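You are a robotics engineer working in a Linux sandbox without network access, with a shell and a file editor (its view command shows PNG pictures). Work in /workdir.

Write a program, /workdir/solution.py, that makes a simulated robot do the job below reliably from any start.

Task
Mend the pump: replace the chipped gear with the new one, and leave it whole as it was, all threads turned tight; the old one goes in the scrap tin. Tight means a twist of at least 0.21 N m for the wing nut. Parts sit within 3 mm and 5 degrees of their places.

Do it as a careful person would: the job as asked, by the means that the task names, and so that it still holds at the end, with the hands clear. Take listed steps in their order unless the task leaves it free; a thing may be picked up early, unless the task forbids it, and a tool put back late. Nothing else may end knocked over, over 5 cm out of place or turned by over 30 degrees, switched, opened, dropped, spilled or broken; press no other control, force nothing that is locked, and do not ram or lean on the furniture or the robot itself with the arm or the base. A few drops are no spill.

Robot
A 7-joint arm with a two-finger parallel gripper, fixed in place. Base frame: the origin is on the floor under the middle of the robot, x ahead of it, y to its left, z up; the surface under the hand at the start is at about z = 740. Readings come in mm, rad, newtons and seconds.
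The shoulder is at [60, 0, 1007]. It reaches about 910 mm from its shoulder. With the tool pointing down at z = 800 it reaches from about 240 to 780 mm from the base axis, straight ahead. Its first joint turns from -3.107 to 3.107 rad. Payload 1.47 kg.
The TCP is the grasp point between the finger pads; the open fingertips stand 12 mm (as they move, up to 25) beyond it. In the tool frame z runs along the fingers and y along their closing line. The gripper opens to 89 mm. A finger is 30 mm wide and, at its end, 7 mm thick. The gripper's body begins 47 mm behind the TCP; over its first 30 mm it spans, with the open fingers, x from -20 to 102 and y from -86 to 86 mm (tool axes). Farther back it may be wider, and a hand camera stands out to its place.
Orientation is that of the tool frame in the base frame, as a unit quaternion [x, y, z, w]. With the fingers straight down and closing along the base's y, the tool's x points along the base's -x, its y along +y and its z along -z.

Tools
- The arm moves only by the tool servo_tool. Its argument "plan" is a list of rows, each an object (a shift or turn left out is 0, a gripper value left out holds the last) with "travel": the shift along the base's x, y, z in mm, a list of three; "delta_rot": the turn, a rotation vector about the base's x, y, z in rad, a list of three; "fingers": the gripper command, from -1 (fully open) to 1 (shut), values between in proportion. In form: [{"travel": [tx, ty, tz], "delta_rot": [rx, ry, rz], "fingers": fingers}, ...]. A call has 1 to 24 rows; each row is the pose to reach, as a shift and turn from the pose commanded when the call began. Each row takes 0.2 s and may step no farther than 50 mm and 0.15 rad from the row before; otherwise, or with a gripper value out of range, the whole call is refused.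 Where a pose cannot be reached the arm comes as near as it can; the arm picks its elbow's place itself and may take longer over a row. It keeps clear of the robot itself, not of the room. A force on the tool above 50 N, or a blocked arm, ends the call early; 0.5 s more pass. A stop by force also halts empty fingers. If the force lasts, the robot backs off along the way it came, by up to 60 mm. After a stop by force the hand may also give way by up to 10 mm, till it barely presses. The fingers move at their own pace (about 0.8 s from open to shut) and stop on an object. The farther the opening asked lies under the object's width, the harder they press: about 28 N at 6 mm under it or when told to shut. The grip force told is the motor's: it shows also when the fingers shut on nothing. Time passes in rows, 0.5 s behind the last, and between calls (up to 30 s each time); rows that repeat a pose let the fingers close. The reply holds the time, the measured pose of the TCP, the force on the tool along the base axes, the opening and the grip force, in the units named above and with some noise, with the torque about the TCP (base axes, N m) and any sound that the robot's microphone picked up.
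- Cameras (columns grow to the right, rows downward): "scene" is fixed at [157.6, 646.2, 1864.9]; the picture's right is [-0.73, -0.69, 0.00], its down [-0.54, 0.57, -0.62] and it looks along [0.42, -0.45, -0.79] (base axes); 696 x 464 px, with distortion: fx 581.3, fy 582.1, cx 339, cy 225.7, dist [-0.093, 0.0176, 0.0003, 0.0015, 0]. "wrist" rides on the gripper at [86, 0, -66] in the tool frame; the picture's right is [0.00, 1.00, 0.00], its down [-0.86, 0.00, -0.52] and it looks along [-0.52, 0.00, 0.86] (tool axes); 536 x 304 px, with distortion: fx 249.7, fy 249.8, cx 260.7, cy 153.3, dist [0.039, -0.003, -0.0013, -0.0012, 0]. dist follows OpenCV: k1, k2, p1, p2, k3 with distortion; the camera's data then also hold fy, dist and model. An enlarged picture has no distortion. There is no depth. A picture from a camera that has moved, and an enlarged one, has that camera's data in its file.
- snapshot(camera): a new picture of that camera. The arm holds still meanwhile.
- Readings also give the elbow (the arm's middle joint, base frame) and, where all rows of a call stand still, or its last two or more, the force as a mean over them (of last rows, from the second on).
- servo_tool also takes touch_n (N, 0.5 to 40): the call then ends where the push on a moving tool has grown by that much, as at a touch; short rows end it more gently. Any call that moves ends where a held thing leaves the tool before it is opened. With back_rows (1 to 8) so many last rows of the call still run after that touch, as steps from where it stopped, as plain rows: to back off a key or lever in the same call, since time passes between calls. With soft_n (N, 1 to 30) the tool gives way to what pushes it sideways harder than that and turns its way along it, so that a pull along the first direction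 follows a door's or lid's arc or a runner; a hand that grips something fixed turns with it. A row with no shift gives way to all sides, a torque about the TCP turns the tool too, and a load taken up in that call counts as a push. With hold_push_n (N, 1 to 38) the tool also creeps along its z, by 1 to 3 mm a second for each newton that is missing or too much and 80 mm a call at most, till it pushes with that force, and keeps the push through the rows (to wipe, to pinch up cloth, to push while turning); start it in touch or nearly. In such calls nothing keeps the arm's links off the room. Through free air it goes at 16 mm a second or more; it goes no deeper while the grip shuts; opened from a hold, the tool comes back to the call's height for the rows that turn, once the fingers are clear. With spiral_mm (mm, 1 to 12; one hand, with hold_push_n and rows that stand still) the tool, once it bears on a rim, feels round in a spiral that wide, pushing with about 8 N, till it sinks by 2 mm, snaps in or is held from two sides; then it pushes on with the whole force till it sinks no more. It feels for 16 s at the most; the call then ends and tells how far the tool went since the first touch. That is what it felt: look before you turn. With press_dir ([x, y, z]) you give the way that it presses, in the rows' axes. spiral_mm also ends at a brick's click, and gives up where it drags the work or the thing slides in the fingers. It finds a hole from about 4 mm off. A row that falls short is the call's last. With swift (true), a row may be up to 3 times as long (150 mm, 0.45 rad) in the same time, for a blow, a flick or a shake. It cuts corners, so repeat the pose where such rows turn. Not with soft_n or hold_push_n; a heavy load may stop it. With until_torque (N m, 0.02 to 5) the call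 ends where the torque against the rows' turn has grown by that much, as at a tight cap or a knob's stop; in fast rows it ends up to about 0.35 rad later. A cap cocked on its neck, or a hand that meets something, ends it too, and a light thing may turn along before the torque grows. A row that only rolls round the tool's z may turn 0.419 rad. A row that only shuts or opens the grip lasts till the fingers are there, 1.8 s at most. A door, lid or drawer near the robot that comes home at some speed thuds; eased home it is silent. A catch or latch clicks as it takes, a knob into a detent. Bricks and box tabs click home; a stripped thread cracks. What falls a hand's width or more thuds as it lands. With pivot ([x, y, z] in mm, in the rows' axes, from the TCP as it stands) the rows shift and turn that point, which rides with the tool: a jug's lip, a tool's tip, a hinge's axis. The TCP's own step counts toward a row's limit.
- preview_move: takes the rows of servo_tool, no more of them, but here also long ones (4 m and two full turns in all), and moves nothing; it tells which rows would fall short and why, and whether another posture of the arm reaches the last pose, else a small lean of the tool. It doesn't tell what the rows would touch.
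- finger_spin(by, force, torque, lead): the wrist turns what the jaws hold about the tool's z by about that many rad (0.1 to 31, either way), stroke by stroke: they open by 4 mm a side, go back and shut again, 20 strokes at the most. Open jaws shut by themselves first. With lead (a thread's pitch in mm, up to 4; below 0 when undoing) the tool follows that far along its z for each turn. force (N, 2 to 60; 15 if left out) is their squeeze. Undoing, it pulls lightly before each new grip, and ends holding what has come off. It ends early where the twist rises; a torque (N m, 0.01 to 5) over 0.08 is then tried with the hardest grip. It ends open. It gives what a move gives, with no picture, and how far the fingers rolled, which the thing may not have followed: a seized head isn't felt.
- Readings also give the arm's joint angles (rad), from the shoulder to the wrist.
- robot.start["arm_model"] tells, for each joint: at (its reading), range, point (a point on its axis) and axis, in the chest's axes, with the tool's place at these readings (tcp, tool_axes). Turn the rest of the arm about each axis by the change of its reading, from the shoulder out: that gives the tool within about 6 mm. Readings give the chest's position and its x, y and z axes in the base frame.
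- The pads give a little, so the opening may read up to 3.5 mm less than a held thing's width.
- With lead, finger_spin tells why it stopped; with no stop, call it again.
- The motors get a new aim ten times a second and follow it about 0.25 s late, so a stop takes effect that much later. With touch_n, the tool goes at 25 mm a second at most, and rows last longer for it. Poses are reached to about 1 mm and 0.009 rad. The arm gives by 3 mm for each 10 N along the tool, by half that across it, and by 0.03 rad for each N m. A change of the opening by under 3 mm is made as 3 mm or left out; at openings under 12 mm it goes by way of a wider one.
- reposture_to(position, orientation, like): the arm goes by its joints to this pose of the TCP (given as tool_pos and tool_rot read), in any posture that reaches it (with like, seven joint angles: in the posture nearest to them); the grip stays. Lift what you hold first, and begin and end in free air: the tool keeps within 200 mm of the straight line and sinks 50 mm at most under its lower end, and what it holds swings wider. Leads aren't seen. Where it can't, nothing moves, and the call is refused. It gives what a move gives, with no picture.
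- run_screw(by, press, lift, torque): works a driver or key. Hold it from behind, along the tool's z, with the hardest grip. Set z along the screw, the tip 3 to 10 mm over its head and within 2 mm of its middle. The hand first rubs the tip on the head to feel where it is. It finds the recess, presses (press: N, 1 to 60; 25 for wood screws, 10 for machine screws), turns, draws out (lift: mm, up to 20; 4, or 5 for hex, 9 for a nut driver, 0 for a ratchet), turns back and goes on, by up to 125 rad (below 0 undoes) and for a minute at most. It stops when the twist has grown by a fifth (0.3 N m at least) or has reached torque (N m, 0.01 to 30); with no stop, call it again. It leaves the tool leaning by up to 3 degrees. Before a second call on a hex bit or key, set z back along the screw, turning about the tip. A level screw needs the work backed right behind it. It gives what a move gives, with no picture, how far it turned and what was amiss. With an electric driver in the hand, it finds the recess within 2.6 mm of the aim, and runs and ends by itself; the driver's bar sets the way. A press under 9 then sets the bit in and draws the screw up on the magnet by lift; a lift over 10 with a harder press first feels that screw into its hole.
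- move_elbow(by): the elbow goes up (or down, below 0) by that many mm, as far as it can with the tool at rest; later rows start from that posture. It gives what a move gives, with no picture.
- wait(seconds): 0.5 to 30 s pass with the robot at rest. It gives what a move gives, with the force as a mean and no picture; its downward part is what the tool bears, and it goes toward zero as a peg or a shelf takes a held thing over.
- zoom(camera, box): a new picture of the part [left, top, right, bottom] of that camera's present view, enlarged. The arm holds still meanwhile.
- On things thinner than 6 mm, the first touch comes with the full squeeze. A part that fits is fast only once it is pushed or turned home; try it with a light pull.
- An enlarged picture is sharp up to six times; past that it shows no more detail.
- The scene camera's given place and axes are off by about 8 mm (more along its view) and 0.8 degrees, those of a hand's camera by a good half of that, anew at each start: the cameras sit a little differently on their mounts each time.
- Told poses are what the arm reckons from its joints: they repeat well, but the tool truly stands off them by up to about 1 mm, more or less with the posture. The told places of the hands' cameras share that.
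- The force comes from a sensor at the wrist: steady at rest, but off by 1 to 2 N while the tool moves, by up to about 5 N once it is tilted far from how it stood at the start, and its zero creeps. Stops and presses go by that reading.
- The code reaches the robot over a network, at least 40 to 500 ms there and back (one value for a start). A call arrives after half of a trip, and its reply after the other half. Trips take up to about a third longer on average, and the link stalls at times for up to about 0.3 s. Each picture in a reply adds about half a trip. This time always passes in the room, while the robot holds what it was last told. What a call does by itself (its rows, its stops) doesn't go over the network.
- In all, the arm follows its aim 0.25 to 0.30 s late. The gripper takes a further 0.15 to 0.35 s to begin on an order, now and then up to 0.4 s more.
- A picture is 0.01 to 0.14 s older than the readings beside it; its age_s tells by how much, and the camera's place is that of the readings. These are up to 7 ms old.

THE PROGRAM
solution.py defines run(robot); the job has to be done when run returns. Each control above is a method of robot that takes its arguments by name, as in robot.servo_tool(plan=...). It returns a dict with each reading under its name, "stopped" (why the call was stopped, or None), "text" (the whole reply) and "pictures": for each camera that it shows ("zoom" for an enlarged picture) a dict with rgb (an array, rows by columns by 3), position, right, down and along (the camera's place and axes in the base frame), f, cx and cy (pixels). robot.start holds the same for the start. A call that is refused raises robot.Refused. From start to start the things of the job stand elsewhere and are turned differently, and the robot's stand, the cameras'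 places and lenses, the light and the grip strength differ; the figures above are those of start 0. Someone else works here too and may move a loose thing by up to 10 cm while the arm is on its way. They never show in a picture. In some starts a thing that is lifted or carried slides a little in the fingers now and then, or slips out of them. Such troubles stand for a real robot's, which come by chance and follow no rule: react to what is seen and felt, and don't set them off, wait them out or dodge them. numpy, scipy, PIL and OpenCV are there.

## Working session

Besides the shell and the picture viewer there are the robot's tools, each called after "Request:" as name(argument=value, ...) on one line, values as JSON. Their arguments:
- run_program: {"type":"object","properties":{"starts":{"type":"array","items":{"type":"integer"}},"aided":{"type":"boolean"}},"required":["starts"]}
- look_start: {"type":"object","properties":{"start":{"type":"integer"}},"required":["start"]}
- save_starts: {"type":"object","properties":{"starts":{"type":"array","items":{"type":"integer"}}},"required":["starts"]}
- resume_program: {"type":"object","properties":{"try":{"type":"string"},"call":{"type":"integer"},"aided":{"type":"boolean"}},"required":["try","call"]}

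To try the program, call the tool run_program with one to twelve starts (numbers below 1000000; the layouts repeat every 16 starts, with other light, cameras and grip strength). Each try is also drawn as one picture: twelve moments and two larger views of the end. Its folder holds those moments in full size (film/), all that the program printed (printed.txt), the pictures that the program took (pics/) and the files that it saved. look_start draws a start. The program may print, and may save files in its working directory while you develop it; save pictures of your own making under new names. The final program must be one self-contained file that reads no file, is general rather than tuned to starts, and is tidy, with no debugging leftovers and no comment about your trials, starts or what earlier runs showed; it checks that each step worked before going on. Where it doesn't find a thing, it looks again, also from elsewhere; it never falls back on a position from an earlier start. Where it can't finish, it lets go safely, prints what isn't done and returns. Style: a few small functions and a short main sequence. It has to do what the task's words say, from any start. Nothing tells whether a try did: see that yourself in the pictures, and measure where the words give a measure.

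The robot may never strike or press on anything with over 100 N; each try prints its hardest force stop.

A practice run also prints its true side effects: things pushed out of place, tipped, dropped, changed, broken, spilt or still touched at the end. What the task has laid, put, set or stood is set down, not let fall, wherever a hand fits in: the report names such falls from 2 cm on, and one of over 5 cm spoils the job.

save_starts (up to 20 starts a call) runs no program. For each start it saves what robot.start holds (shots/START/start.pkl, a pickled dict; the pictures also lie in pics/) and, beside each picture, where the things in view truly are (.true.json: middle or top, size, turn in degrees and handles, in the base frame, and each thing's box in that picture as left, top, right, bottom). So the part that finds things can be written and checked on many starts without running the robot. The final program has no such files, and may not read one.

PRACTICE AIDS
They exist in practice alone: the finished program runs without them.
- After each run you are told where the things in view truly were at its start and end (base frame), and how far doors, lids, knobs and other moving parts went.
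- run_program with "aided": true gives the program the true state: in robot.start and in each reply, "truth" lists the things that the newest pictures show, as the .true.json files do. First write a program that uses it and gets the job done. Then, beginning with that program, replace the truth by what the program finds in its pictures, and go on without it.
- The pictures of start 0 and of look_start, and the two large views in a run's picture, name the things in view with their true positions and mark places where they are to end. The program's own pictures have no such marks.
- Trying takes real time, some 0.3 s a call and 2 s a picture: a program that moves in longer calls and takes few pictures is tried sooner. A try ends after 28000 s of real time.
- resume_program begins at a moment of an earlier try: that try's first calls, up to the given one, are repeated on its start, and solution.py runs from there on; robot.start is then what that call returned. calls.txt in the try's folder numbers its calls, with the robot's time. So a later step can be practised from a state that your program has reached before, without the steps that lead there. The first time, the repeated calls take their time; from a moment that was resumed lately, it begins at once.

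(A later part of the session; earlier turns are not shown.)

```bash
cd /workdir; ls; wc -l src/*.py; cat dev/mk.sh; cat src/geom.py src/parts.py
```

```text
dev
pics
runs
shots
solution.py
src
start0
  248 src/finding.py
  171 src/geom.py
  143 src/hand.py
  146 src/job.py
   97 src/parts.py
  358 src/skills.py
  224 src/vision.py
 1387 total
#!/bin/sh
cd /workdir; python dev/build.py solution.py src/geom.py src/parts.py src/vision.py src/hand.py src/finding.py src/skills.py src/job.py "$@"
python -m pyflakes solution.py 2>/dev/null; wc -l solution.py
from collections import namedtuple
from contextlib import suppress
from copy import copy
from itertools import permutations, product

import cv2
import numpy as np
from scipy.spatial import ConvexHull, KDTree
from scipy.spatial.transform import Rotation

PI = np.pi
UP = np.array([0.0, 0.0, 1.0])
FLIP = np.diag([-1.0, 1.0, -1.0, 1.0])      # the tool with its fingers down and its camera towards the robot
inverse = np.linalg.inv


# ---------------------------------------------------------------- poses (4 x 4 matrices, mm and rad)

def pose(at=(0, 0, 0), yaw=0.0, turn=(0, 0, 0)):
    """Turned by yaw about z, then by the rotation vector turn, then shifted to at."""
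    matrix = np.eye(4)
    matrix[:3, :3] = cv2.Rodrigues(np.array(turn, float))[0] @ cv2.Rodrigues(UP * yaw)[0]
    matrix[:3, 3] = at
    return matrix


def carry(matrix, points):
    return np.asarray(points, float) @ matrix[:3, :3].T + matrix[:3, 3]


def nudged(matrix, change):
    """The pose shifted by change[:3] and turned about its own origin by change[3:]."""
    result = pose(matrix[:3, 3] + change[:3], turn=change[3:])
    result[:3, :3] = result[:3, :3] @ matrix[:3, :3]
    return result


def yaw_of(matrix):
    return np.arctan2(matrix[1, 0] - matrix[0, 1], matrix[0, 0] + matrix[1, 1])


def tilt_of(matrix):
    return np.arccos(np.clip(matrix[2, 2], -1, 1))


def wrap(angle, period=2 * PI):
    return (angle + period / 2) % period - period / 2


def unit(vector):
    return vector / (np.linalg.norm(vector, axis=-1, keepdims=True) + 1e-12)


def apart(a, b):
    """Level distance between two points."""
    return np.hypot(a[0] - b[0], a[1] - b[1])


# ---------------------------------------------------------------- shapes

def circle(radius, x=0.0, sides=32):
    angles = np.arange(sides) * 2 * PI / sides
    return np.c_[x + radius * np.cos(angles), radius * np.sin(angles)]


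def mirrored(quarter):
    """A whole outline from its part in the first quadrant."""
    half = np.vstack([quarter, np.array(quarter)[::-1] * [-1, 1]])
    return np.vstack([half, -half])


def level(outline, z):
    return np.c_[outline, np.full(len(outline), float(z))]


def prism(outline, low, high):
    return np.vstack([level(outline, low), level(outline, high)])


def lathe(*profile, x=0.0):
    """A convex turned solid from its (radius, height) pairs."""
    return np.vstack([level(circle(radius, x), z) for radius, z in profile])


def rim(radius, z, x=0.0, facing=1):
    """The edge of a bore in a face that looks up (1) or down (-1)."""
    return level(circle(radius, x), z), facing


def faces_of(corners):
    """The planes of a convex solid, and its edges: both ends and the normals of both faces."""
    hull = ConvexHull(corners)
    normals = hull.equations[:, :3]
    edges = [(*corners[np.delete(hull.simplices[face], k)], normals[face], normals[other])
             for face, neighbours in enumerate(hull.neighbors) for k, other in enumerate(neighbours)
             if other > face and normals[face] @ normals[other] < 0.9999]
    return np.unique(hull.equations.round(5), axis=0), edges


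def sampled(edges, spacing):
    """Evenly spread along the edges: the point, the tangent and the normals of both faces."""
    return np.array([(a + (b - a) * (i + 0.5) / count, unit(b - a), left, right) for a, b, left, right in edges
                     for count in [max(1, round(np.linalg.norm(b - a) / spacing))] for i in range(count)])


def flush(samples, planes):
    """Which edge samples vanish in a face of another solid."""
    depth = samples[:, 0] @ planes[:, :3].T + planes[:, 3]
    return (abs(depth.max(1)) < 0.01) & ((samples[:, 2:] * planes[depth.argmax(1), None, :3]).sum(2).max(1) > 0.9999)


class Shape:
    """Points along the edges of convex solids, and along rims drawn on their level faces."""

    def __init__(self, solids, rims=(), spacing=1.0):
        self.solids, self.rims = list(solids), list(rims)
        self.planes, edges = zip(*map(faces_of, self.solids))
        groups = [sampled(own, spacing) for own in edges]
        for k, other in permutations(range(len(groups)), 2):
            groups[k] = groups[k][~flush(groups[k], self.planes[other])]
        groups += [sampled([(a, b, UP * facing, UP * facing) for a, b in zip(ring, np.roll(ring, 1, axis=0))], spacing)
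                   for ring, facing in self.rims]
        self.points, self.tangents, self.left, self.right = np.vstack(groups).transpose(1, 0, 2)
        bend = (self.left * self.right).sum(1)
        self.sharp = (bend < 0.8) | (bend > 0.99995)
        self.corners = np.vstack(self.solids)
        self.centre = (self.corners.min(0) + self.corners.max(0)) / 2
        self.radius = np.linalg.norm(self.corners - self.centre, axis=1).max()

    def middle(self, where):
        return carry(where, self.centre)

    def lowest(self, where):
        return carry(where, self.corners)[:, 2].min()

    def highest(self, where):
        return carry(where, self.corners)[:, 2].max()

    def contains(self, points):
        return np.any([(points @ planes[:, :3].T + planes[:, 3] < 0).all(-1) for planes in self.planes], axis=0)

    def resting(self, tilt, spin, yaw):
        """The pose in which it lies on the plane z = 0, with its middle over the origin."""
        turned = pose(yaw=yaw) @ pose(yaw=spin, turn=(tilt, 0, 0))
        return pose(np.r_[-self.middle(turned)[:2], -self.lowest(turned)]) @ turned

    def hides(self, points, eye):
        """Which of the points lie behind this shape as seen from the eye, all in its own frame."""
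        hidden = np.zeros(len(points), bool)
        for planes in self.planes:
            start = points @ planes[:, :3].T + planes[:, 3] + 0.12
            rate = planes[:, :3] @ eye + planes[:, 3] + 0.12 - start
            meet = -start / np.where(rate == 0, 1e-9, rate)
            hidden |= np.where(rate < 0, meet, 0).max(1) < np.where(rate < 0, 1, meet).min(1)
        return hidden

    def outline(self, eye, most):
        """The edge points that show from the eye, with their tangents."""
        sight = unit(eye - self.points)
        left, right = (sight * self.left).sum(1), (sight * self.right).sum(1)
        drawn = np.flatnonzero(np.where(self.sharp, np.maximum(left, right) > 0, left * right < 0))
        drawn = drawn[np.linspace(0, len(drawn) - 1, min(most, len(drawn))).astype(int)]
        drawn = drawn[~self.hides(self.points[drawn], eye)]
        return self.points[drawn], self.tangents[drawn]


def joined(*placed, spacing=1.0):
    """One shape from (shape, pose) pairs."""
    solids = [carry(where, solid) for shape, where in placed for solid in shape.solids]
    rims = [(carry(where, ring), facing) for shape, where in placed for ring, facing in shape.rims]
    return Shape(solids, rims, spacing)
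from geom import *


# ---------------------------------------------------------------- the things of the job (origin at the foot)

def arc(radius, x, y, degrees):
    return np.c_[x + radius * np.cos(np.radians(degrees)), y + radius * np.sin(np.radians(degrees))]


def teeth(low):
    flank = np.array([(12.5, 1.8), (16.5, 2.3), (18.5, 1.8), (20.8, 0.5)])
    tooth = prism(np.vstack([flank, flank * [1, -1]]), low, 28)
    return [lathe((13, low), (13, 28))] + [carry(pose(yaw=k * PI / 5), tooth) for k in range(10)]


OVAL = mirrored(arc(29, 34, 0, [0, 30, 60, 90]))
WING = np.array([(x, y, z) for x, z in [(5, 9), (8.3, 17), (13, 18), (14.6, 13.2), (10.3, 5), (5.4, 3.5)]
                 for y in (-1.5, 1.5)])
CAP = Shape([lathe((10.5, 0), (10.9, 0.8), (10.9, 14.6), (9.2, 16))], [rim(9.15, 16), rim(5.3, 0, facing=-1)], 0.5)
PULLEY = Shape([lathe((11, 0), (11, 13)), lathe((28, 13), (28, 14), (20, 20)), lathe((20, 20), (28, 26), (28, 28))],
               [rim(5.3, 28), rim(5.3, 0, facing=-1)])
NUT = Shape([lathe((6.6, 0), (6.6, 9.1)), WING, WING * [-1, 1, 1]], [rim(3.6, 9.1), rim(3.6, 0, facing=-1)], 0.5)
BUSH = Shape([lathe((11, 10), (11, 20), x=18)])                         # brass, on the cover
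COVER = Shape([prism(OVAL, 0, 10), *BUSH.solids, lathe((10.8, 10), (10.8, 18), (10, 19), x=-18)],
              [rim(5.5, 20, 18), rim(4, 10, 52), rim(4, 10, -52)]
              + [rim(radius, 0, x, facing=-1) for radius, x in ((5.5, 18), (5.5, -18), (4, 52), (4, -52))])
GEAR = Shape([*teeth(8), lathe((3.8, 0), (5, 1.2), (5, 42.8), (3.8, 44))])
DRIVE = Shape(teeth(26))
PORTS = [carry(pose((0, 0, 26), turn=(PI / 2, 0, 0)), prism(outline, -end, end))
         for outline, end in ((circle(4.8), 51), (circle(8.5, sides=6), 35))]
BODY = Shape([prism(mirrored([(79.7, 49.7)]), 0.5, 9.5), prism(OVAL, 10, 42), *PORTS,
              lathe((5, 42), (5, 98.5), (3.5, 100), x=18), *[lathe((3, 42), (3, 63), (2, 64), x=x) for x in (52, -52)]],
             [(level(mirrored(arc(21.7, 18, 0, range(6, 147, 10))), 42), 1)], 1.5)
TIN = Shape([prism(mirrored(arc(9.8, 52.5, 37.5, [0, 22, 45, 68, 90])), 0, 30)], spacing=2)
FINGER = Shape([prism(mirrored([(15, 3.5)]) + [0, 3.5], -45, 0), prism(mirrored([(15, 7)]) + [0, 7], -60, -13)], spacing=9)


def reach(gap):
    """How far the fingertips stand beyond the TCP at that opening."""
    return np.interp(gap, [0, 8, 14, 22, 30, 40, 56, 70, 89], [24.6, 25.1, 25.5, 25.5, 25.1, 24.3, 21.9, 19, 12.3])


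# A way to lie: tilted by that many degrees, after one of the spins about its own axis. The fingers then take it at
# the waist, that high over its foot, where it is that wide, and next set it down as nearly as they can at the tilt via.
Rest = namedtuple("Rest", "tilt width waist spins via", defaults=[(0,), 0])
CAP_RESTS = [Rest(0, 21.6, 2.5), Rest(90, 21.6, 8), Rest(180, 21.6, 3.5)]
PULLEY_RESTS = [Rest(0, 56, 12), Rest(36, 56, 12), Rest(90, 56, 20.5), Rest(180, 56, 13.5)]
NUT_RESTS = [Rest(0, 3.2, 11.5), Rest(46, 14, 5.5, (67, -67)), Rest(90, 28.5, 13, (20, -20)),
             Rest(119, 29.2, 13, via=88), Rest(180, 13.5, 3.5)]
COVER_RESTS = [Rest(0, 58, 2.5), Rest(22, 58, 2.5, (0, 90, 180, 270)), Rest(180, 58, 5)]
GEAR_RESTS = [Rest(0, 10, 30.5), Rest(27.5, 10, 30.5), Rest(90, 41, 18), Rest(135, 41, 18)]


class Thing:
    """period: the turn after which it looks the same (0 if round); side and height: from where it is best seen
    (the hand's yaw on the pump's, and its height over the thing); yellow: whether its colour tells it;
    near: where to search for it; felt: whether it stands upright at a height that is known by touch."""

    def __init__(self, name, shape, period, rests=(Rest(0, 0, 0),), side=PI, height=150, yellow=False):
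        self.name, self.shape, self.period, self.rests = name, shape, period, rests
        self.side, self.height, self.yellow = side, height, yellow
        self.pose, self.near, self.felt = None, None, False
        self.lyings = [shape.resting(*np.radians([rest.tilt, spin]), yaw) for rest in rests for spin in rest.spins
                       for yaw in np.arange(0, 2 * PI if rest.tilt % 180 else period + 0.01, PI / 20)]

    @property
    def middle(self):
        return self.shape.middle(self.pose)

    def alike(self, where, other):
        """Of the poses in which it looks as it does at where, the nearest to the other."""
        spin = yaw_of(inverse(where) @ other)
        return where @ pose(yaw=spin - (wrap(spin, self.period) if self.period else 0))


class Part(Thing):
    """seat: its place on the pump; slide: how far it must rise from there to be free; belly: the height of its
    widest part; width: that of the last grip on it; rough: whether that grip was only to fetch it."""

    def __init__(self, name, shape, period, rests, seat, slide, belly, yellow=False):
        super().__init__(name, shape, period, rests, side=PI * (seat[0] >= 0), yellow=yellow)
        self.seat, self.slide, self.belly = pose(seat), slide, belly
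        self.seated, self.width, self.rough = True, None, False

    @property
    def rest(self):
        return min(self.rests, key=lambda rest: abs(np.radians(rest.tilt) - tilt_of(self.pose)))

    @property
    def tumbled(self):
        return self.rest.tilt > 40

    def reversed(self, where):
        """The pose in which it would look much the same, end for end, or None if it can't rest so."""
        if any(abs(np.radians(180 - rest.tilt) - tilt_of(where)) < 0.2 for rest in self.rests):
            return where @ pose(UP * 2 * self.belly, turn=(PI, 0, 0))
        return None
```

```bash
cd /workdir; cat src/vision.py src/hand.py
```

```text
from parts import *


# ---------------------------------------------------------------- seeing

COMPASS = circle(1, sides=16)[:8]


def camera_pose(picture):
    axes = np.column_stack([picture[key] for key in ("right", "down", "along")])
    return pose(picture["position"], turn=Rotation.from_matrix(axes).as_rotvec())


def tones_of(rgb):
    """Brightness and two colour contrasts, on a log scale."""
    red, green, blue = cv2.split(np.log(rgb.astype(np.float32) + 20))
    return cv2.merge([(red + green + blue) / 3, red - blue, 0.8 * (red + blue - 2 * green)])


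def fingers(tool, gap):
    return [(FINGER, tool @ pose((0, side * gap / 2, reach(gap)), PI / 2 - side * PI / 2)) for side in (1, -1)]


class View:
    """A picture without distortion, its colour gradients, and the shapes known to stand in the way."""

    def __init__(self, tones, camera, focus, middle, blockers=(), blur=1.0):
        self.tones, self.camera, self.focus, self.middle = tones, camera, focus, np.array(middle)
        self.blockers, self.size = list(blockers), np.array(tones.shape[1::-1])
        smooth = cv2.GaussianBlur(tones, (0, 0), blur)
        dx, dy = (cv2.Sobel(smooth, cv2.CV_32F, k, 1 - k, scale=1 / 8) for k in (1, 0))
        tensor = cv2.merge([(dx * dx).sum(2), (dx * dy).sum(2), (dy * dy).sum(2)])
        self.tensor = np.nan_to_num(tensor)
        self.grain = 2.5 * np.sqrt(np.nanmedian(np.append(tensor[..., 0] + tensor[..., 2], 0))) + 0.004

    @property
    def eye(self):
        return self.camera[:3, 3]

    def project(self, points, camera=None):
        local = carry(inverse(self.camera if camera is None else camera), points)
        return local[..., :2] / np.maximum(local[..., 2:], 1) * self.focus + self.middle

    def scale(self, point):
        """Pixels per mm at that point."""
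        return self.focus / max((point - self.eye) @ self.camera[:3, 2], 1)

    def behind(self, things):
        """The same picture, with those shapes in the way too."""
        view = copy(self)
        view.blockers = self.blockers + things
        return view

    def corrected(self, correction):
        """The same picture, as from a camera that sits differently on its mount."""
        view = copy(self)
        view.camera = self.camera @ correction
        return view

    def covered(self, things):
        """The pixels that those shapes cover."""
        mask = np.zeros(self.size[::-1], np.uint8)
        for corners in [carry(where, solid) for shape, where in things for solid in shape.solids]:
            cv2.fillConvexPoly(mask, cv2.convexHull(self.project(corners).clip(-9999, 9999).astype(np.int32)), 1)
        return mask > 0

    def is_yellow(self, shape, where):
        shown = self.covered([(shape, where)]) & ~self.covered(self.blockers)
        return (self.tones[shown, 2] < -0.1).sum() > 0.4 * shown.sum()

    def overhead(self, centre, half, pitch):
        """The level square around centre as seen straight down from the same place, at pitch mm per pixel."""
        steps = np.arange(-half, half, pitch)
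        plane = centre + np.stack(np.broadcast_arrays(-steps[None], steps[:, None], 0), -1)
        tones = cv2.GaussianBlur(self.tones, (0, 0), max(0.4 * pitch * self.scale(centre), 0.3))
        tones[self.covered(self.blockers)] = np.nan
        tones = cv2.remap(tones, self.project(plane).astype(np.float32), None, cv2.INTER_LINEAR,
                          borderValue=(np.nan,) * 3)
        offset = (self.eye - centre)[:2] * [-1, 1]
        flat = View(tones, pose(self.eye) @ FLIP, (self.eye[2] - centre[2]) / pitch, (half + offset) / pitch, blur=0.7)
        flat.plane = plane
        return flat

    def edges(self, shape, where, most):
        """The shape's visible edge points (its own frame), their pixels and their normals in the picture."""
        points, tangents = shape.outline(carry(inverse(where), self.eye), most)
        placed = carry(where, points)
        pixels = self.project(placed)
        keep = ((pixels > 2) & (pixels < self.size - 3)).all(1)
        for other, other_pose in self.blockers:
            back = inverse(other_pose)
            keep &= ~other.hides(carry(back, placed), carry(back, self.eye))
        along = self.project(carry(where, points + 0.1 * tangents)) - pixels
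        return points[keep], pixels[keep], unit(along[keep])[:, ::-1] * [1, -1]

    def strength(self, tensor, normals):
        """Gradient across the normals, and from 0 to 1 how much that looks like an edge."""
        nx, ny = normals[..., 0], normals[..., 1]
        across = np.maximum(tensor[..., 0] * nx * nx + 2 * tensor[..., 1] * nx * ny + tensor[..., 2] * ny * ny, 0)
        share = across / (tensor[..., 0] + tensor[..., 2] + 1e-9)
        return np.sqrt(across), share ** 3 * across / (across + self.grain ** 2)

    def match(self, pixels, normals, spread):
        """For each edge point the offset along its normal to the likeliest edge, and that edge's quality."""
        steps = np.arange(-int(2.5 * spread + 2), int(2.5 * spread + 2) + 1)
        line = (pixels[:, None] + steps[:, None] * normals[:, None]).astype(np.float32)
        slope, quality = self.strength(cv2.remap(self.tensor, line, None, cv2.INTER_LINEAR), normals[:, None])
        before, here, after = slope[:, :-2], slope[:, 1:-1], slope[:, 2:]
        offsets = steps[1:-1] + 0.5 * (after - before) / np.maximum(2 * here - before - after, 1e-9)
        quality = np.where((here >= before) & (here > after), quality[:, 1:-1], 0)
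        best = (quality * np.sqrt(here) * np.exp(-0.5 * (steps[1:-1] / spread) ** 2)).argmax(1)
        rows = np.arange(len(best))
        return np.clip(offsets[rows, best], steps[0], steps[-1]), quality[rows, best]

    def hits(self, shape, where):
        """For each visible edge point of the shape: from 0 to 1 how well it meets an edge, its pixel, its normal."""
        _, pixels, normals = self.edges(shape, where, 900)
        spread = max(0.8, 0.3 * self.scale(where[:3, 3]))
        offsets, quality = self.match(pixels, normals, spread) if len(pixels) else np.zeros((2, 0))
        return quality * np.exp(-0.5 * (offsets / spread) ** 2), pixels, normals


def weakest(hits, normals, counts):
    """The share of edge points that found an edge, for the direction in which fewest did. hits[k] sums up
    counts[k] points with the normal normals[k]."""
    weights = (COMPASS[::2] @ normals.T) ** 2
    return (np.tensordot(weights / np.maximum(weights @ counts, 15)[:, None], hits, 1)).min(0)


def score(shape, where, view):
    """From 0 to 1: how much of the shape's outline the view shows at that pose."""
    hits, _, normals = view.hits(shape, where)
    return weakest(hits, normals, np.ones(len(hits)))


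def telling(shape, where, other, view):
    """From 0 to 1: how well the view shows the edges that the shape has at that pose, and not at the other."""
    hits, pixels, _ = view.hits(shape, where)
    own = KDTree(view.edges(shape, other, 2000)[1]).query(pixels)[0] > view.scale(where[:3, 3])
    return (hits[own].sum() + 4) / (own.sum() + 16)


def fit(shape, where, views, freedom, start=3.0):
    """Pull the shape's edges onto the pictures' edges, which lie up to about twice start (mm) off. freedom
    holds the expected error of its pose: three shifts and three turns, in the base frame. With six more the
    camera's own pose is refined as well. Returns the pose and the camera's correction."""
    freedom = np.r_[freedom, np.zeros(12 - len(freedom))]
    total, free = np.zeros(12), np.flatnonzero(freedom)

    def poses(change):
        return nudged(where, change[:6]), pose(change[6:9], turn=change[9:])

    for spread in np.geomspace(start, 0.3, 4 + int(start ** 0.5 * 2)):
        placed, correction = poses(total)
        pairs = []
        for view in views:
            told, view = view.camera, view.corrected(correction)
            points, pixels, normals = view.edges(shape, placed, 900)
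            if len(points):
                px = max(spread * view.scale(where[:3, 3]), 0.8)
                offsets, quality = view.match(pixels, normals, px)
                pairs.append((view, told, points, normals / px, ((pixels * normals).sum(1) + offsets) / px, quality))
        if not pairs:
            break

        def misfit(change):
            moved, shift = poses(change)
            return np.concatenate([(view.project(carry(moved, points), told @ shift) * normals).sum(1) - aims
                                   for view, told, points, normals, aims, _ in pairs])

        quality, error = np.concatenate([pair[-1] for pair in pairs]), misfit(total)
        slopes = np.column_stack([(misfit(total + 1e-3 * freedom * np.eye(12)[k]) - error) * 1e3 for k in free])
        step = np.zeros(len(free))
        for _ in range(4):
            weighted = slopes.T * (0.3 * quality / (1 + 4 * (error + slopes @ step) ** 2))
            step = -np.linalg.solve(weighted @ slopes + np.eye(len(free)), weighted @ error + total[free] / freedom[free])
        total[free] += step * freedom[free]
    return poses(total)


def guesses(shape, lyings, view, centre, half, count=10):
    """Slide the shape, in each of its resting poses, over the level square around centre: the best places."""
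    pitch, margin, tiles = shape.radius / 22, 50, int(np.ceil(half / 55))
    lift = UP * 0.6 * shape.corners[:, 2].max()
    flat = view.overhead(centre + lift, half + margin * pitch, pitch)
    layers = np.array([cv2.GaussianBlur(cv2.dilate(flat.strength(flat.tensor, normal)[1].astype(np.float32), None),
                                        (0, 0), 0.8) for normal in COMPASS])
    layers -= 0.7 * layers.mean(0)
    span, found = int(np.ceil(half / tiles / pitch)), []
    for x, y in product(half * ((2 * np.arange(tiles) + 1) / tiles - 1), repeat=2):
        for lying in lyings:
            where = pose(centre + [x, y, 0]) @ lying
            _, pixels, normals = flat.edges(shape, where, 160)
            turns = np.round(np.arctan2(normals[:, 1], normals[:, 0]) * 8 / PI).astype(int) % 8
            corners = np.clip(np.round(pixels).astype(int) - span, 0, flat.size - 2 * span)
            votes = np.zeros((8, 2 * span, 2 * span), np.float32)
            for k, (u, v) in zip(turns, corners):
                votes[k] += layers[k, v:v + 2 * span, u:u + 2 * span]
            _, best, _, (u, v) = cv2.minMaxLoc(weakest(votes, COMPASS, np.bincount(turns, minlength=8)))
            found.append((best, pose(((span - u) * pitch, (v - span) * pitch, 0)) @ where))
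    kept = []
    for _, where in sorted(found, key=lambda pair: -pair[0]):
        near = [other for other in kept if apart(shape.middle(where), shape.middle(other)) < shape.radius]
        if len(near) < 4 and all(np.abs(where - other)[:3, :3].max() > 0.25 for other in near) and len(kept) < count:
            kept.append(where)
    return kept


def standouts(view, centre, half, size):
    """Places around centre where edges of all directions crowd as on a thing of that radius, the likeliest first."""
    flat = view.overhead(centre, half, 1.5)
    xx, xy, yy = cv2.split(cv2.GaussianBlur(np.minimum(flat.tensor, 0.02).clip(-0.02), (0, 0), size / 4))
    crowd = np.sqrt(np.maximum((xx + yy) / 2 - np.hypot((xx - yy) / 2, xy), 0))
    peaks = (crowd == cv2.dilate(crowd, np.ones((int(size),) * 2))) & (crowd > 0.005)
    places = flat.plane[peaks]
    return places[np.argsort(-crowd[peaks] / (1 + np.linalg.norm(places - centre, axis=1) / half))]


def unevenness(flat, half):
    """For each place of an overhead view: how far the tones vary within half (x, y) mm and stray from the usual."""
    window = np.ones((2 * half[::-1] * flat.scale(flat.plane[0, 0])).astype(int))
    spread = sum(cv2.dilate(cv2.medianBlur(np.nan_to_num(sign * flat.tones, nan=9), 5), window, borderValue=(9,) * 3)
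                 for sign in (1, -1))
    return spread.max(2) + np.nan_to_num(abs(flat.tones[..., 1] - np.nanmedian(flat.tones[..., 1])))
from parts import *


# ---------------------------------------------------------------- moving

SHOULDER = np.array([60.0, 0.0, 1007.0])


def state(at, yaw, lean=(0, 0)):
    """A pose of the hand: the TCP, the wrist's yaw (not wrapped) and the lean about x and y."""
    return np.r_[at[:3], yaw, lean[:2]].astype(float)


def tool_pose(of):
    return pose(of[:3], of[3], (*of[4:], 0)) @ FLIP


def state_of(tool, near_yaw):
    upright = tool @ FLIP
    lean = unit(np.cross(UP, upright[:3, 2])) * tilt_of(upright)
    return state(tool[:3, 3], near_yaw + wrap(yaw_of(upright) - near_yaw), lean)


def raised(of, by):
    return of + [0, 0, by, 0, 0, 0]


def rolled(of, by):
    return of + [0, 0, 0, by, 0, 0]


def backed(of, by):
    """Drawn back along the fingers."""
    return of - np.r_[by * tool_pose(of)[:3, 2], 0, 0, 0]


def distance(one, other):
    """How far apart two states are, with turns reckoned 30 mm from the TCP."""
    return np.linalg.norm((one - other) * [1, 1, 1, 30, 30, 30])


def bearing(point):
    return np.arctan2(point[1], point[0] - SHOULDER[0])


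def wound(of):
    """The same pose with its yaw in the middle of the wrist's range."""
    return rolled(of, wrap(of[3] - bearing(of) + PI) + bearing(of) - PI - of[3])


def eased(of):
    """About the same pose, with its yaw well inside the wrist's range."""
    return state(of, np.clip(wound(of)[3], bearing(of) - 5.9, bearing(of) - 0.3), of[4:])


def overreach(of):
    """By how many mm the wrist would be too far from the shoulder."""
    axis, inward = tool_pose(of)[:3, 2], SHOULDER - backed(of, 247)[:3]
    return np.linalg.norm(inward - 76 * unit(inward - axis * (axis @ inward))) - 642


def drawn_in(of):
    """Shifted towards the robot as far as it takes to reach it."""
    while overreach(of) > 0 and apart(of, SHOULDER) > 300:
        of = of - np.r_[5 * unit(of[:2] - SHOULDER[:2]), 0, 0, 0, 0]
    return of


class Hand:
    """Keeps the commanded pose and the newest readings, and cuts paths into rows."""

    def __init__(self, robot):
        self.robot, self.reading = robot, robot.start
        self.aim = state_of(self.tool, 0.0)

    @property
    def tool(self):
        return pose(self.reading["tool_pos"], turn=Rotation.from_quat(self.reading["tool_rot"]).as_rotvec())

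    @property
    def now(self):
        return state_of(self.tool, self.aim[3])

    @property
    def gap(self):
        return self.reading["finger_gap"]

    def call(self, control, **arguments):
        reply = getattr(self.robot, control)(**arguments)
        if "tool_pos" in reply:
            self.reading = reply
        return reply

    def unfold(self, goal):
        """Go to the goal with the elbow up, from where the whole bench is in reach."""
        self.call("reposture_to", position=goal[:3].tolist(),
                  orientation=Rotation.from_matrix(tool_pose(goal)[:3, :3]).as_quat().tolist(),
                  like=[bearing(goal), 0.1, 0, 1.3, 0, 1.2, bearing(goal) - goal[3] - PI])
        self.aim = goal

    def trim(self):
        """In free air: make up for some of the level offset between aim and hand that stops leave behind."""
        self.aim = self.aim + (self.now - self.aim) * [0.5, 0.5, 0, 0, 0, 0]

    def move(self, *path, step=40.0, roll=0.4, settle=0, **options):
        """Follow a path of hand states and finger openings (mm). Returns why it ended early, or None."""
        rows, last = [], self.aim
        for item in path:
            if np.isscalar(item):
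                rows.append((last, item))
                continue
            change = item - last
            only_rolls = np.abs(np.delete(change, 3)).max() < 1e-6
            turn = (abs(change[3]) + np.hypot(*change[4:])) / (roll if only_rolls else min(roll, 0.14))
            count = int(np.ceil(max(np.linalg.norm(change[:3]) / step, turn, 1e-9)))
            rows += [(last + change * (k + 1) / count, None) for k in range(count)]
            last = item
        rows += [(last, None)] * settle
        while rows:
            count = next((k for k, (row, _) in enumerate(rows[:24]) if abs(row[3] - self.aim[3]) > 3.2), 24)
            trouble = self.send(rows[:count], options)
            if trouble:
                return trouble
            rows = rows[count:]
        return None

    def send(self, rows, options):
        back, plan = tool_pose(self.aim)[:3, :3].T, []
        for row, gap in rows:
            plan.append({"travel": (row - self.aim)[:3].tolist(),
                         "delta_rot": Rotation.from_matrix(tool_pose(row)[:3, :3] @ back).as_rotvec().tolist()})
            if gap is not None:
                plan[-1]["fingers"] = float(np.clip(1 - 2 * gap / 89, -1, 1))
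        reply = self.call("servo_tool", plan=plan, **options)
        trouble = reply["stopped"] or ("out of reach" if "out of reach" in reply["text"] else None)
        line = np.array([self.aim] + [row for row, _ in rows])
        self.aim = line[-1]
        if trouble or "hold_push_n" in options:
            self.aim = state_of(self.tool, (line[:, 3].min() + line[:, 3].max()) / 2)
        if "on the row's line" in reply["text"]:
            line = np.concatenate([np.linspace(a, b, 50) for a, b in zip(line, line[1:])])
            self.aim = line[np.linalg.norm((line - self.aim) * [1, 1, 1, 100, 100, 100], axis=1).argmin()]
        return trouble
```

```bash
cd /workdir; cat src/finding.py
```

```text
from vision import *
from hand import *


# ---------------------------------------------------------------- knowing where things are

HOME = (430, 130, 1050)                         # free air, where the arm sorts out its posture
FAIR, SURE, CLEAR = 0.26, 0.33, 0.46            # scores: enough where a thing is expected, anywhere, to look no further


class Setback(Exception):
    """A step didn't work out and has to be tried again."""


class Bench:
    """The hand, the things and where they were last seen, and what the hand holds."""

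    def __init__(self, robot):
        self.hand = Hand(robot)
        self.lens = robot.start["pictures"]["wrist"]
        self.mount, self.correction = inverse(self.hand.tool) @ camera_pose(self.lens), np.eye(4)
        self.cap = Part("shaft cap", CAP, 0, CAP_RESTS, (18, 0, 91), 9, 8, yellow=True)
        self.pulley = Part("pulley", PULLEY, 0, PULLEY_RESTS, (18, 0, 62), 38, 20.5)
        self.nuts = [Part("wing nut", NUT, PI, NUT_RESTS, (x, 0, 52), 12, 13, yellow=True) for x in (52, -52)]
        self.cover = Part("cover", COVER, 2 * PI, COVER_RESTS, (0, 0, 42), 58, 5)
        self.old = Part("chipped gear", GEAR, PI / 5, GEAR_RESTS, (-18, 0, 14), 28, 18)
        self.new = Part("new gear", GEAR, PI / 5, GEAR_RESTS, (-18, 0, 14), 28, 18)
        self.new.seated = False
        self.parts = [self.cap, self.pulley, *self.nuts, self.cover, self.old, self.new]
        self.pump = Thing("pump", self.assembly(), 2 * PI, side=-PI / 2, height=105)
        self.tin = Thing("scrap tin", TIN, PI, height=190)
        self.held, self.in_hand, self.charts = None, None, []
        self.setbacks, self.tried, self.bumps = 0, [], []       # of the present step: grips tried, obstacles felt

    def assembly(self):
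        """The pump with those parts on it that show from outside."""
        fitted = [(part.shape, part.seat) for part in (self.cap, self.pulley, self.cover) if part.seated]
        return joined((BODY, pose()), *fitted, spacing=1.5)

    def place_parts(self):
        for part in self.parts:
            if part.seated:
                part.pose, part.felt = self.pump.pose @ part.seat, True

    def things(self, but=None):
        """Shapes and poses of all else that is known to be on the bench."""
        others = [thing for thing in (self.pump, self.tin, *self.parts) if thing not in (but, self.held)
                  and thing.pose is not None and not (but is self.pump and thing in self.parts and thing.seated)]
        return [(BODY if thing is self.pump else thing.shape, thing.pose) for thing in others]

    def below(self, point):
        """The place on the bench under that point."""
        return np.r_[point[:2], self.pump.pose[2, 3] - 4]

    def load(self):
        return [(self.held.shape, self.hand.tool @ self.in_hand)] if self.held else []

    # ---- moving among them

    def move(self, *path, **options):
        """As Hand.move, but a stop that wasn't asked for, or a lost load, is a setback."""
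        trouble, part = self.hand.move(*path, **options), self.held
        if part and ("left the tool" in (trouble or "") or self.hand.gap < 0.5 * part.width):
            self.held, part.pose, part.near = None, None, self.below(self.hand.now)
            raise Setback(f"the {part.name} slipped out of the fingers")
        if trouble and (trouble == "out of reach" or not {"touch_n", "until_torque", "hold_push_n"} & set(options)):
            raise Setback(f"the arm stopped: {trouble}")
        return trouble

    def travel(self, goal, *opening):
        """Go to the goal over the top of everything. The hand only turns about the vertical while it is upright."""
        here, goal = self.hand.aim, wound(goal)
        ends = [here, state(here, here[3]), state(goal, goal[3]), goal]
        top = max([shape.highest(where) for shape, where in self.things()], default=900)
        hang = max([30] + [end[2] - self.held.shape.lowest(tool_pose(end) @ self.in_hand) for end in ends if self.held])
        path = [here]
        for end in ends:
            end = drawn_in(raised(end, max(top + hang + 10 - end[2], 0)))
            path += [end] if distance(end, path[-1]) > 2 else []
        self.move(*path[1:], goal, *opening)
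        self.hand.trim()

    def unwind(self):
        """Bring the elbow back up, in free air, if it has wandered far to one side."""
        if abs(self.hand.reading["joint angles"][2]) > 0.6 and not self.held:
            home = eased(state(HOME, self.hand.aim[3]))
            with suppress(Setback):
                self.travel(home)
            self.hand.unfold(home)

    def view_from(self, point, yaw, height, ahead=0.0):
        """Hold the hand that high above the point and that far short of it, with empty fingers wide open."""
        self.unwind()
        opening = [89] if not self.held and self.hand.gap < 85 else []
        self.travel(drawn_in(eased(state(carry(pose(point, yaw), (-ahead, 0, height)), yaw))), *opening)

    def side(self, thing):
        """The hand's yaw for looking at the thing and gripping it. It is another one after each setback."""
        return yaw_of(self.pump.pose) + thing.side + (0, -0.9, 0.9, PI)[self.setbacks % 4]

    # ---- looking at them

    def look(self, point=None, half=None):
        """An enlarged wrist picture that shows half mm around the point, or all that the camera sees."""
        size = np.array(self.lens["rgb"].shape[1::-1])
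        box = np.r_[0, 0, size]
        if point is not None:
            local = carry(inverse(self.hand.tool @ self.mount @ self.correction), point)
            pixel = local[:2] / max(local[2], 1) * self.lens["f"] + [self.lens["cx"], self.lens["cy"]]
            margin = np.clip(half * self.lens["f"] / max(local[2], 1), 25, size[1] / 2)
            pixel = np.clip(pixel, margin, size - margin)
            box = np.r_[pixel - margin, pixel + margin]
        picture = self.hand.call("zoom", camera="wrist", box=[int(edge) for edge in box])["pictures"]["zoom"]
        return View(tones_of(picture["rgb"]), camera_pose(picture) @ self.correction, picture["f"],
                    (picture["cx"], picture["cy"]), fingers(self.hand.tool, self.hand.gap) + self.load())

    def refine(self, thing, where, views, felt=False):
        """How surely all the views show the thing at about that pose, and the pose that suits the last one."""
        shape, spin, start = thing.shape, 0.2 if thing.period else 0, thing.shape.radius / 12 + 1
        views = [view.behind([pair for pair in self.things(thing) if pair[0] is not TIN]) for view in views]
        if thing in self.parts and not felt:
            where = fit(shape, where, views, [5, 5, 5, 0.1, 0.1, 0.2], start)[0]
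        if tilt_of(where) < 0.08:
            where = pose(shape.middle(where), yaw_of(where)) @ pose(-shape.centre)
            where = fit(shape, where, views, [5, 5, 0 if felt else 3, 0, 0, spin], start)[0]
        fits = [fit(shape, where, [view], [2, 2, 0, 0, 0, spin], 1)[0] for view in views] if views[1:] else [where]
        return min(score(shape, at, view) for at, view in zip(fits, views)), fits[-1]

    def recognise(self, thing, view, centre, half):
        """The score and pose of what looks most like the thing, resting within half mm of centre."""
        found = [self.refine(thing, where, [view]) for where in guesses(thing.shape, thing.lyings, view, centre, half)]
        found = [(sure, where) for sure, where in found
                 if (not thing.yellow or view.is_yellow(thing.shape, where)) and not self.taken(thing, where)]
        return max(found, key=lambda pair: pair[0] - 0.03 * tilt_of(pair[1]), default=(0, None))

    def taken(self, thing, where):
        """Whether something else is known to be there."""
        middle = thing.shape.middle(where)
        return thing in self.parts and not self.at_seat(thing, where) and any(
            shape is not TIN and shape.contains(carry(inverse(at), middle))
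            or shape is thing.shape and apart(shape.middle(at), middle) < 0.6 * shape.radius
            for shape, at in self.things(thing))

    def at_seat(self, part, where, within=4.0):
        """Whether the part at that pose stands upright in line with its seat."""
        return apart(where[:3, 3], (self.pump.pose @ part.seat)[:3, 3]) < within and tilt_of(where) < 0.15

    def which_end(self, part, sure, where, view):
        """The score and pose of the part as found or end for end, going by that in which the two differ."""
        other = part.reversed(where)
        if other is not None:
            surer, other = self.refine(part, other, [view])
            view = view.behind(self.things(part))
            if surer > FAIR and telling(part.shape, other, where, view) > telling(part.shape, where, other, view):
                sure, where = surer, other
        if part is self.cover and view.is_yellow(BUSH, where @ pose(yaw=PI)):
            where = where @ pose(yaw=PI)
        return sure, where

    def sight(self, thing, least, *earlier):
        """Look for the thing where it should be, then close by. Returns the view if it was seen."""
        shape = thing.shape
        view = self.look(thing.middle, shape.radius + (10 if earlier else 20))
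        sure, where = self.refine(thing, thing.pose, [*earlier, view], thing.felt)
        if sure < CLEAR or thing in self.parts and not thing.felt:
            surer, other = self.recognise(thing, view, np.r_[thing.middle[:2], shape.lowest(thing.pose)], 40)
            if surer > max(SURE, sure + (0.16 if earlier else 0.08)):
                sure, where, thing.felt = surer, thing.alike(other, thing.pose), False
        if thing in self.parts and not thing.felt:
            sure, where = self.which_end(thing, sure, where, view)
        if sure < least:
            return None
        thing.pose = where
        return view

    def perches(self, thing):
        """Places on the pump and in the tin where a part may have come to lie."""
        if thing not in self.parts:
            return []
        top = 52 if self.cover.seated else 42
        on_pump = [thing.seat[:3, 3], (40, 0, 10), (-40, 0, 10), (-18, 0, 25), (30, 0, top), (-30, 0, top), (18, 0, 90)]
        return [*carry(self.pump.pose, on_pump), *carry(self.tin.pose, [(-25, 0, 4), (25, 0, 4)])]

    def search(self, thing):
        """Look the bench over from several sides, and closer at all that stands out. Yields likely poses."""
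        radius, tried = thing.shape.radius, []
        half = max(0.6 * radius + 15, 40)
        for *shift, turn in [(0, 0, -0.3), (0, 0, -1.5), (0, 0, 1.5), (-80, -250, -0.3), (-80, 250, -0.3)]:
            centre, found = thing.near + [*shift, 0], []
            self.view_from(centre, bearing(centre) + turn, 260, 70)
            places = standouts(self.look().behind(self.things(thing)), centre + UP * 15, 240, min(radius, 60))
            for place in sorted([*places[:8] - UP * 15, *self.perches(thing)], key=lambda at: apart(at, centre)):
                sure, where = self.recognise(thing, self.look(place + UP * 15, 0.8 * radius + half), place, half)
                if sure > FAIR and all(apart(thing.shape.middle(where), other) > 10 for other in tried):
                    found.append((sure, where))
                    if sure > CLEAR:
                        tried.append(thing.shape.middle(where))
                        break
            yield from [where for _, where in sorted(found, key=lambda pair: -pair[0])[:2]]

    def see(self, thing, least=FAIR):
        """Look at the thing from right above, following it if it has shifted. Returns the view if it was seen."""
        for _ in range(3):
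            before = thing.middle
            self.view_from(before, self.side(thing), thing.height)
            view = self.sight(thing, least)
            if view is None or apart(before, thing.middle) < 15:
                return view
        return None

    def find(self, thing):
        """Make sure where the thing is, searching for it with an empty hand if need be. Returns a view of it."""
        last = thing.pose
        if last is not None:
            thing.near = self.below(thing.middle)
            if view := self.see(thing):
                return view
        for where in [] if self.held else self.search(thing):
            thing.pose, thing.felt = where, False
            if view := self.see(thing, SURE):
                return view
            thing.pose = last
        raise Setback(f"the {thing.name} isn't to be seen")

    def inspect(self):
        """Measure how the held part sits in the fingers."""
        shape, tool = self.held.shape, self.hand.tool
        view = self.look(shape.middle(tool @ self.in_hand), shape.radius + 6)
        view.camera, view.blockers = inverse(tool) @ view.camera, fingers(np.eye(4), self.hand.gap)
        fits = [fit(shape, pose((0, 0, slip)) @ self.in_hand, [view], [1, 0.4, 2.5, 0.005, 0.06, 0.1], 2)[0]
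                for slip in (0, -3, 3)]
        best = max(fits, key=lambda where: score(shape, where, view))
        if score(shape, best, view) > FAIR:
            self.in_hand = best
        if tilt_of(FLIP @ self.in_hand) < 0.07:
            middle = shape.middle(self.in_hand)
            self.in_hand = pose(middle) @ FLIP @ pose(yaw=yaw_of(FLIP @ self.in_hand)) @ pose(-shape.centre)

    def free_spot(self, part):
        """A bare, even place for the part, near the pump and well clear of everything."""
        half = abs(carry(pose(yaw=yaw_of(self.pump.pose)), part.shape.corners)[:, :2]).max(0) + 18
        spread = np.min([unevenness(chart, half)[::5, ::5].ravel() for chart in self.charts], axis=0)
        spots = self.charts[0].plane[::5, ::5].reshape(-1, 3)
        taken = np.vstack([carry(where, shape.points[::20]) for shape, where in self.things()])
        room = KDTree(taken[:, :2]).query(spots[:, :2])[0] - part.shape.radius
        out, away = (np.linalg.norm((spots - point)[:, :2], axis=1) for point in (SHOULDER, self.pump.middle))
        cost = 400 * spread + away + 6 * np.maximum(70 - room, 0) + 10 * np.maximum(abs(out - 480) - 160, 0)
        return spots[np.argsort(cost)[8 * self.setbacks]]
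```

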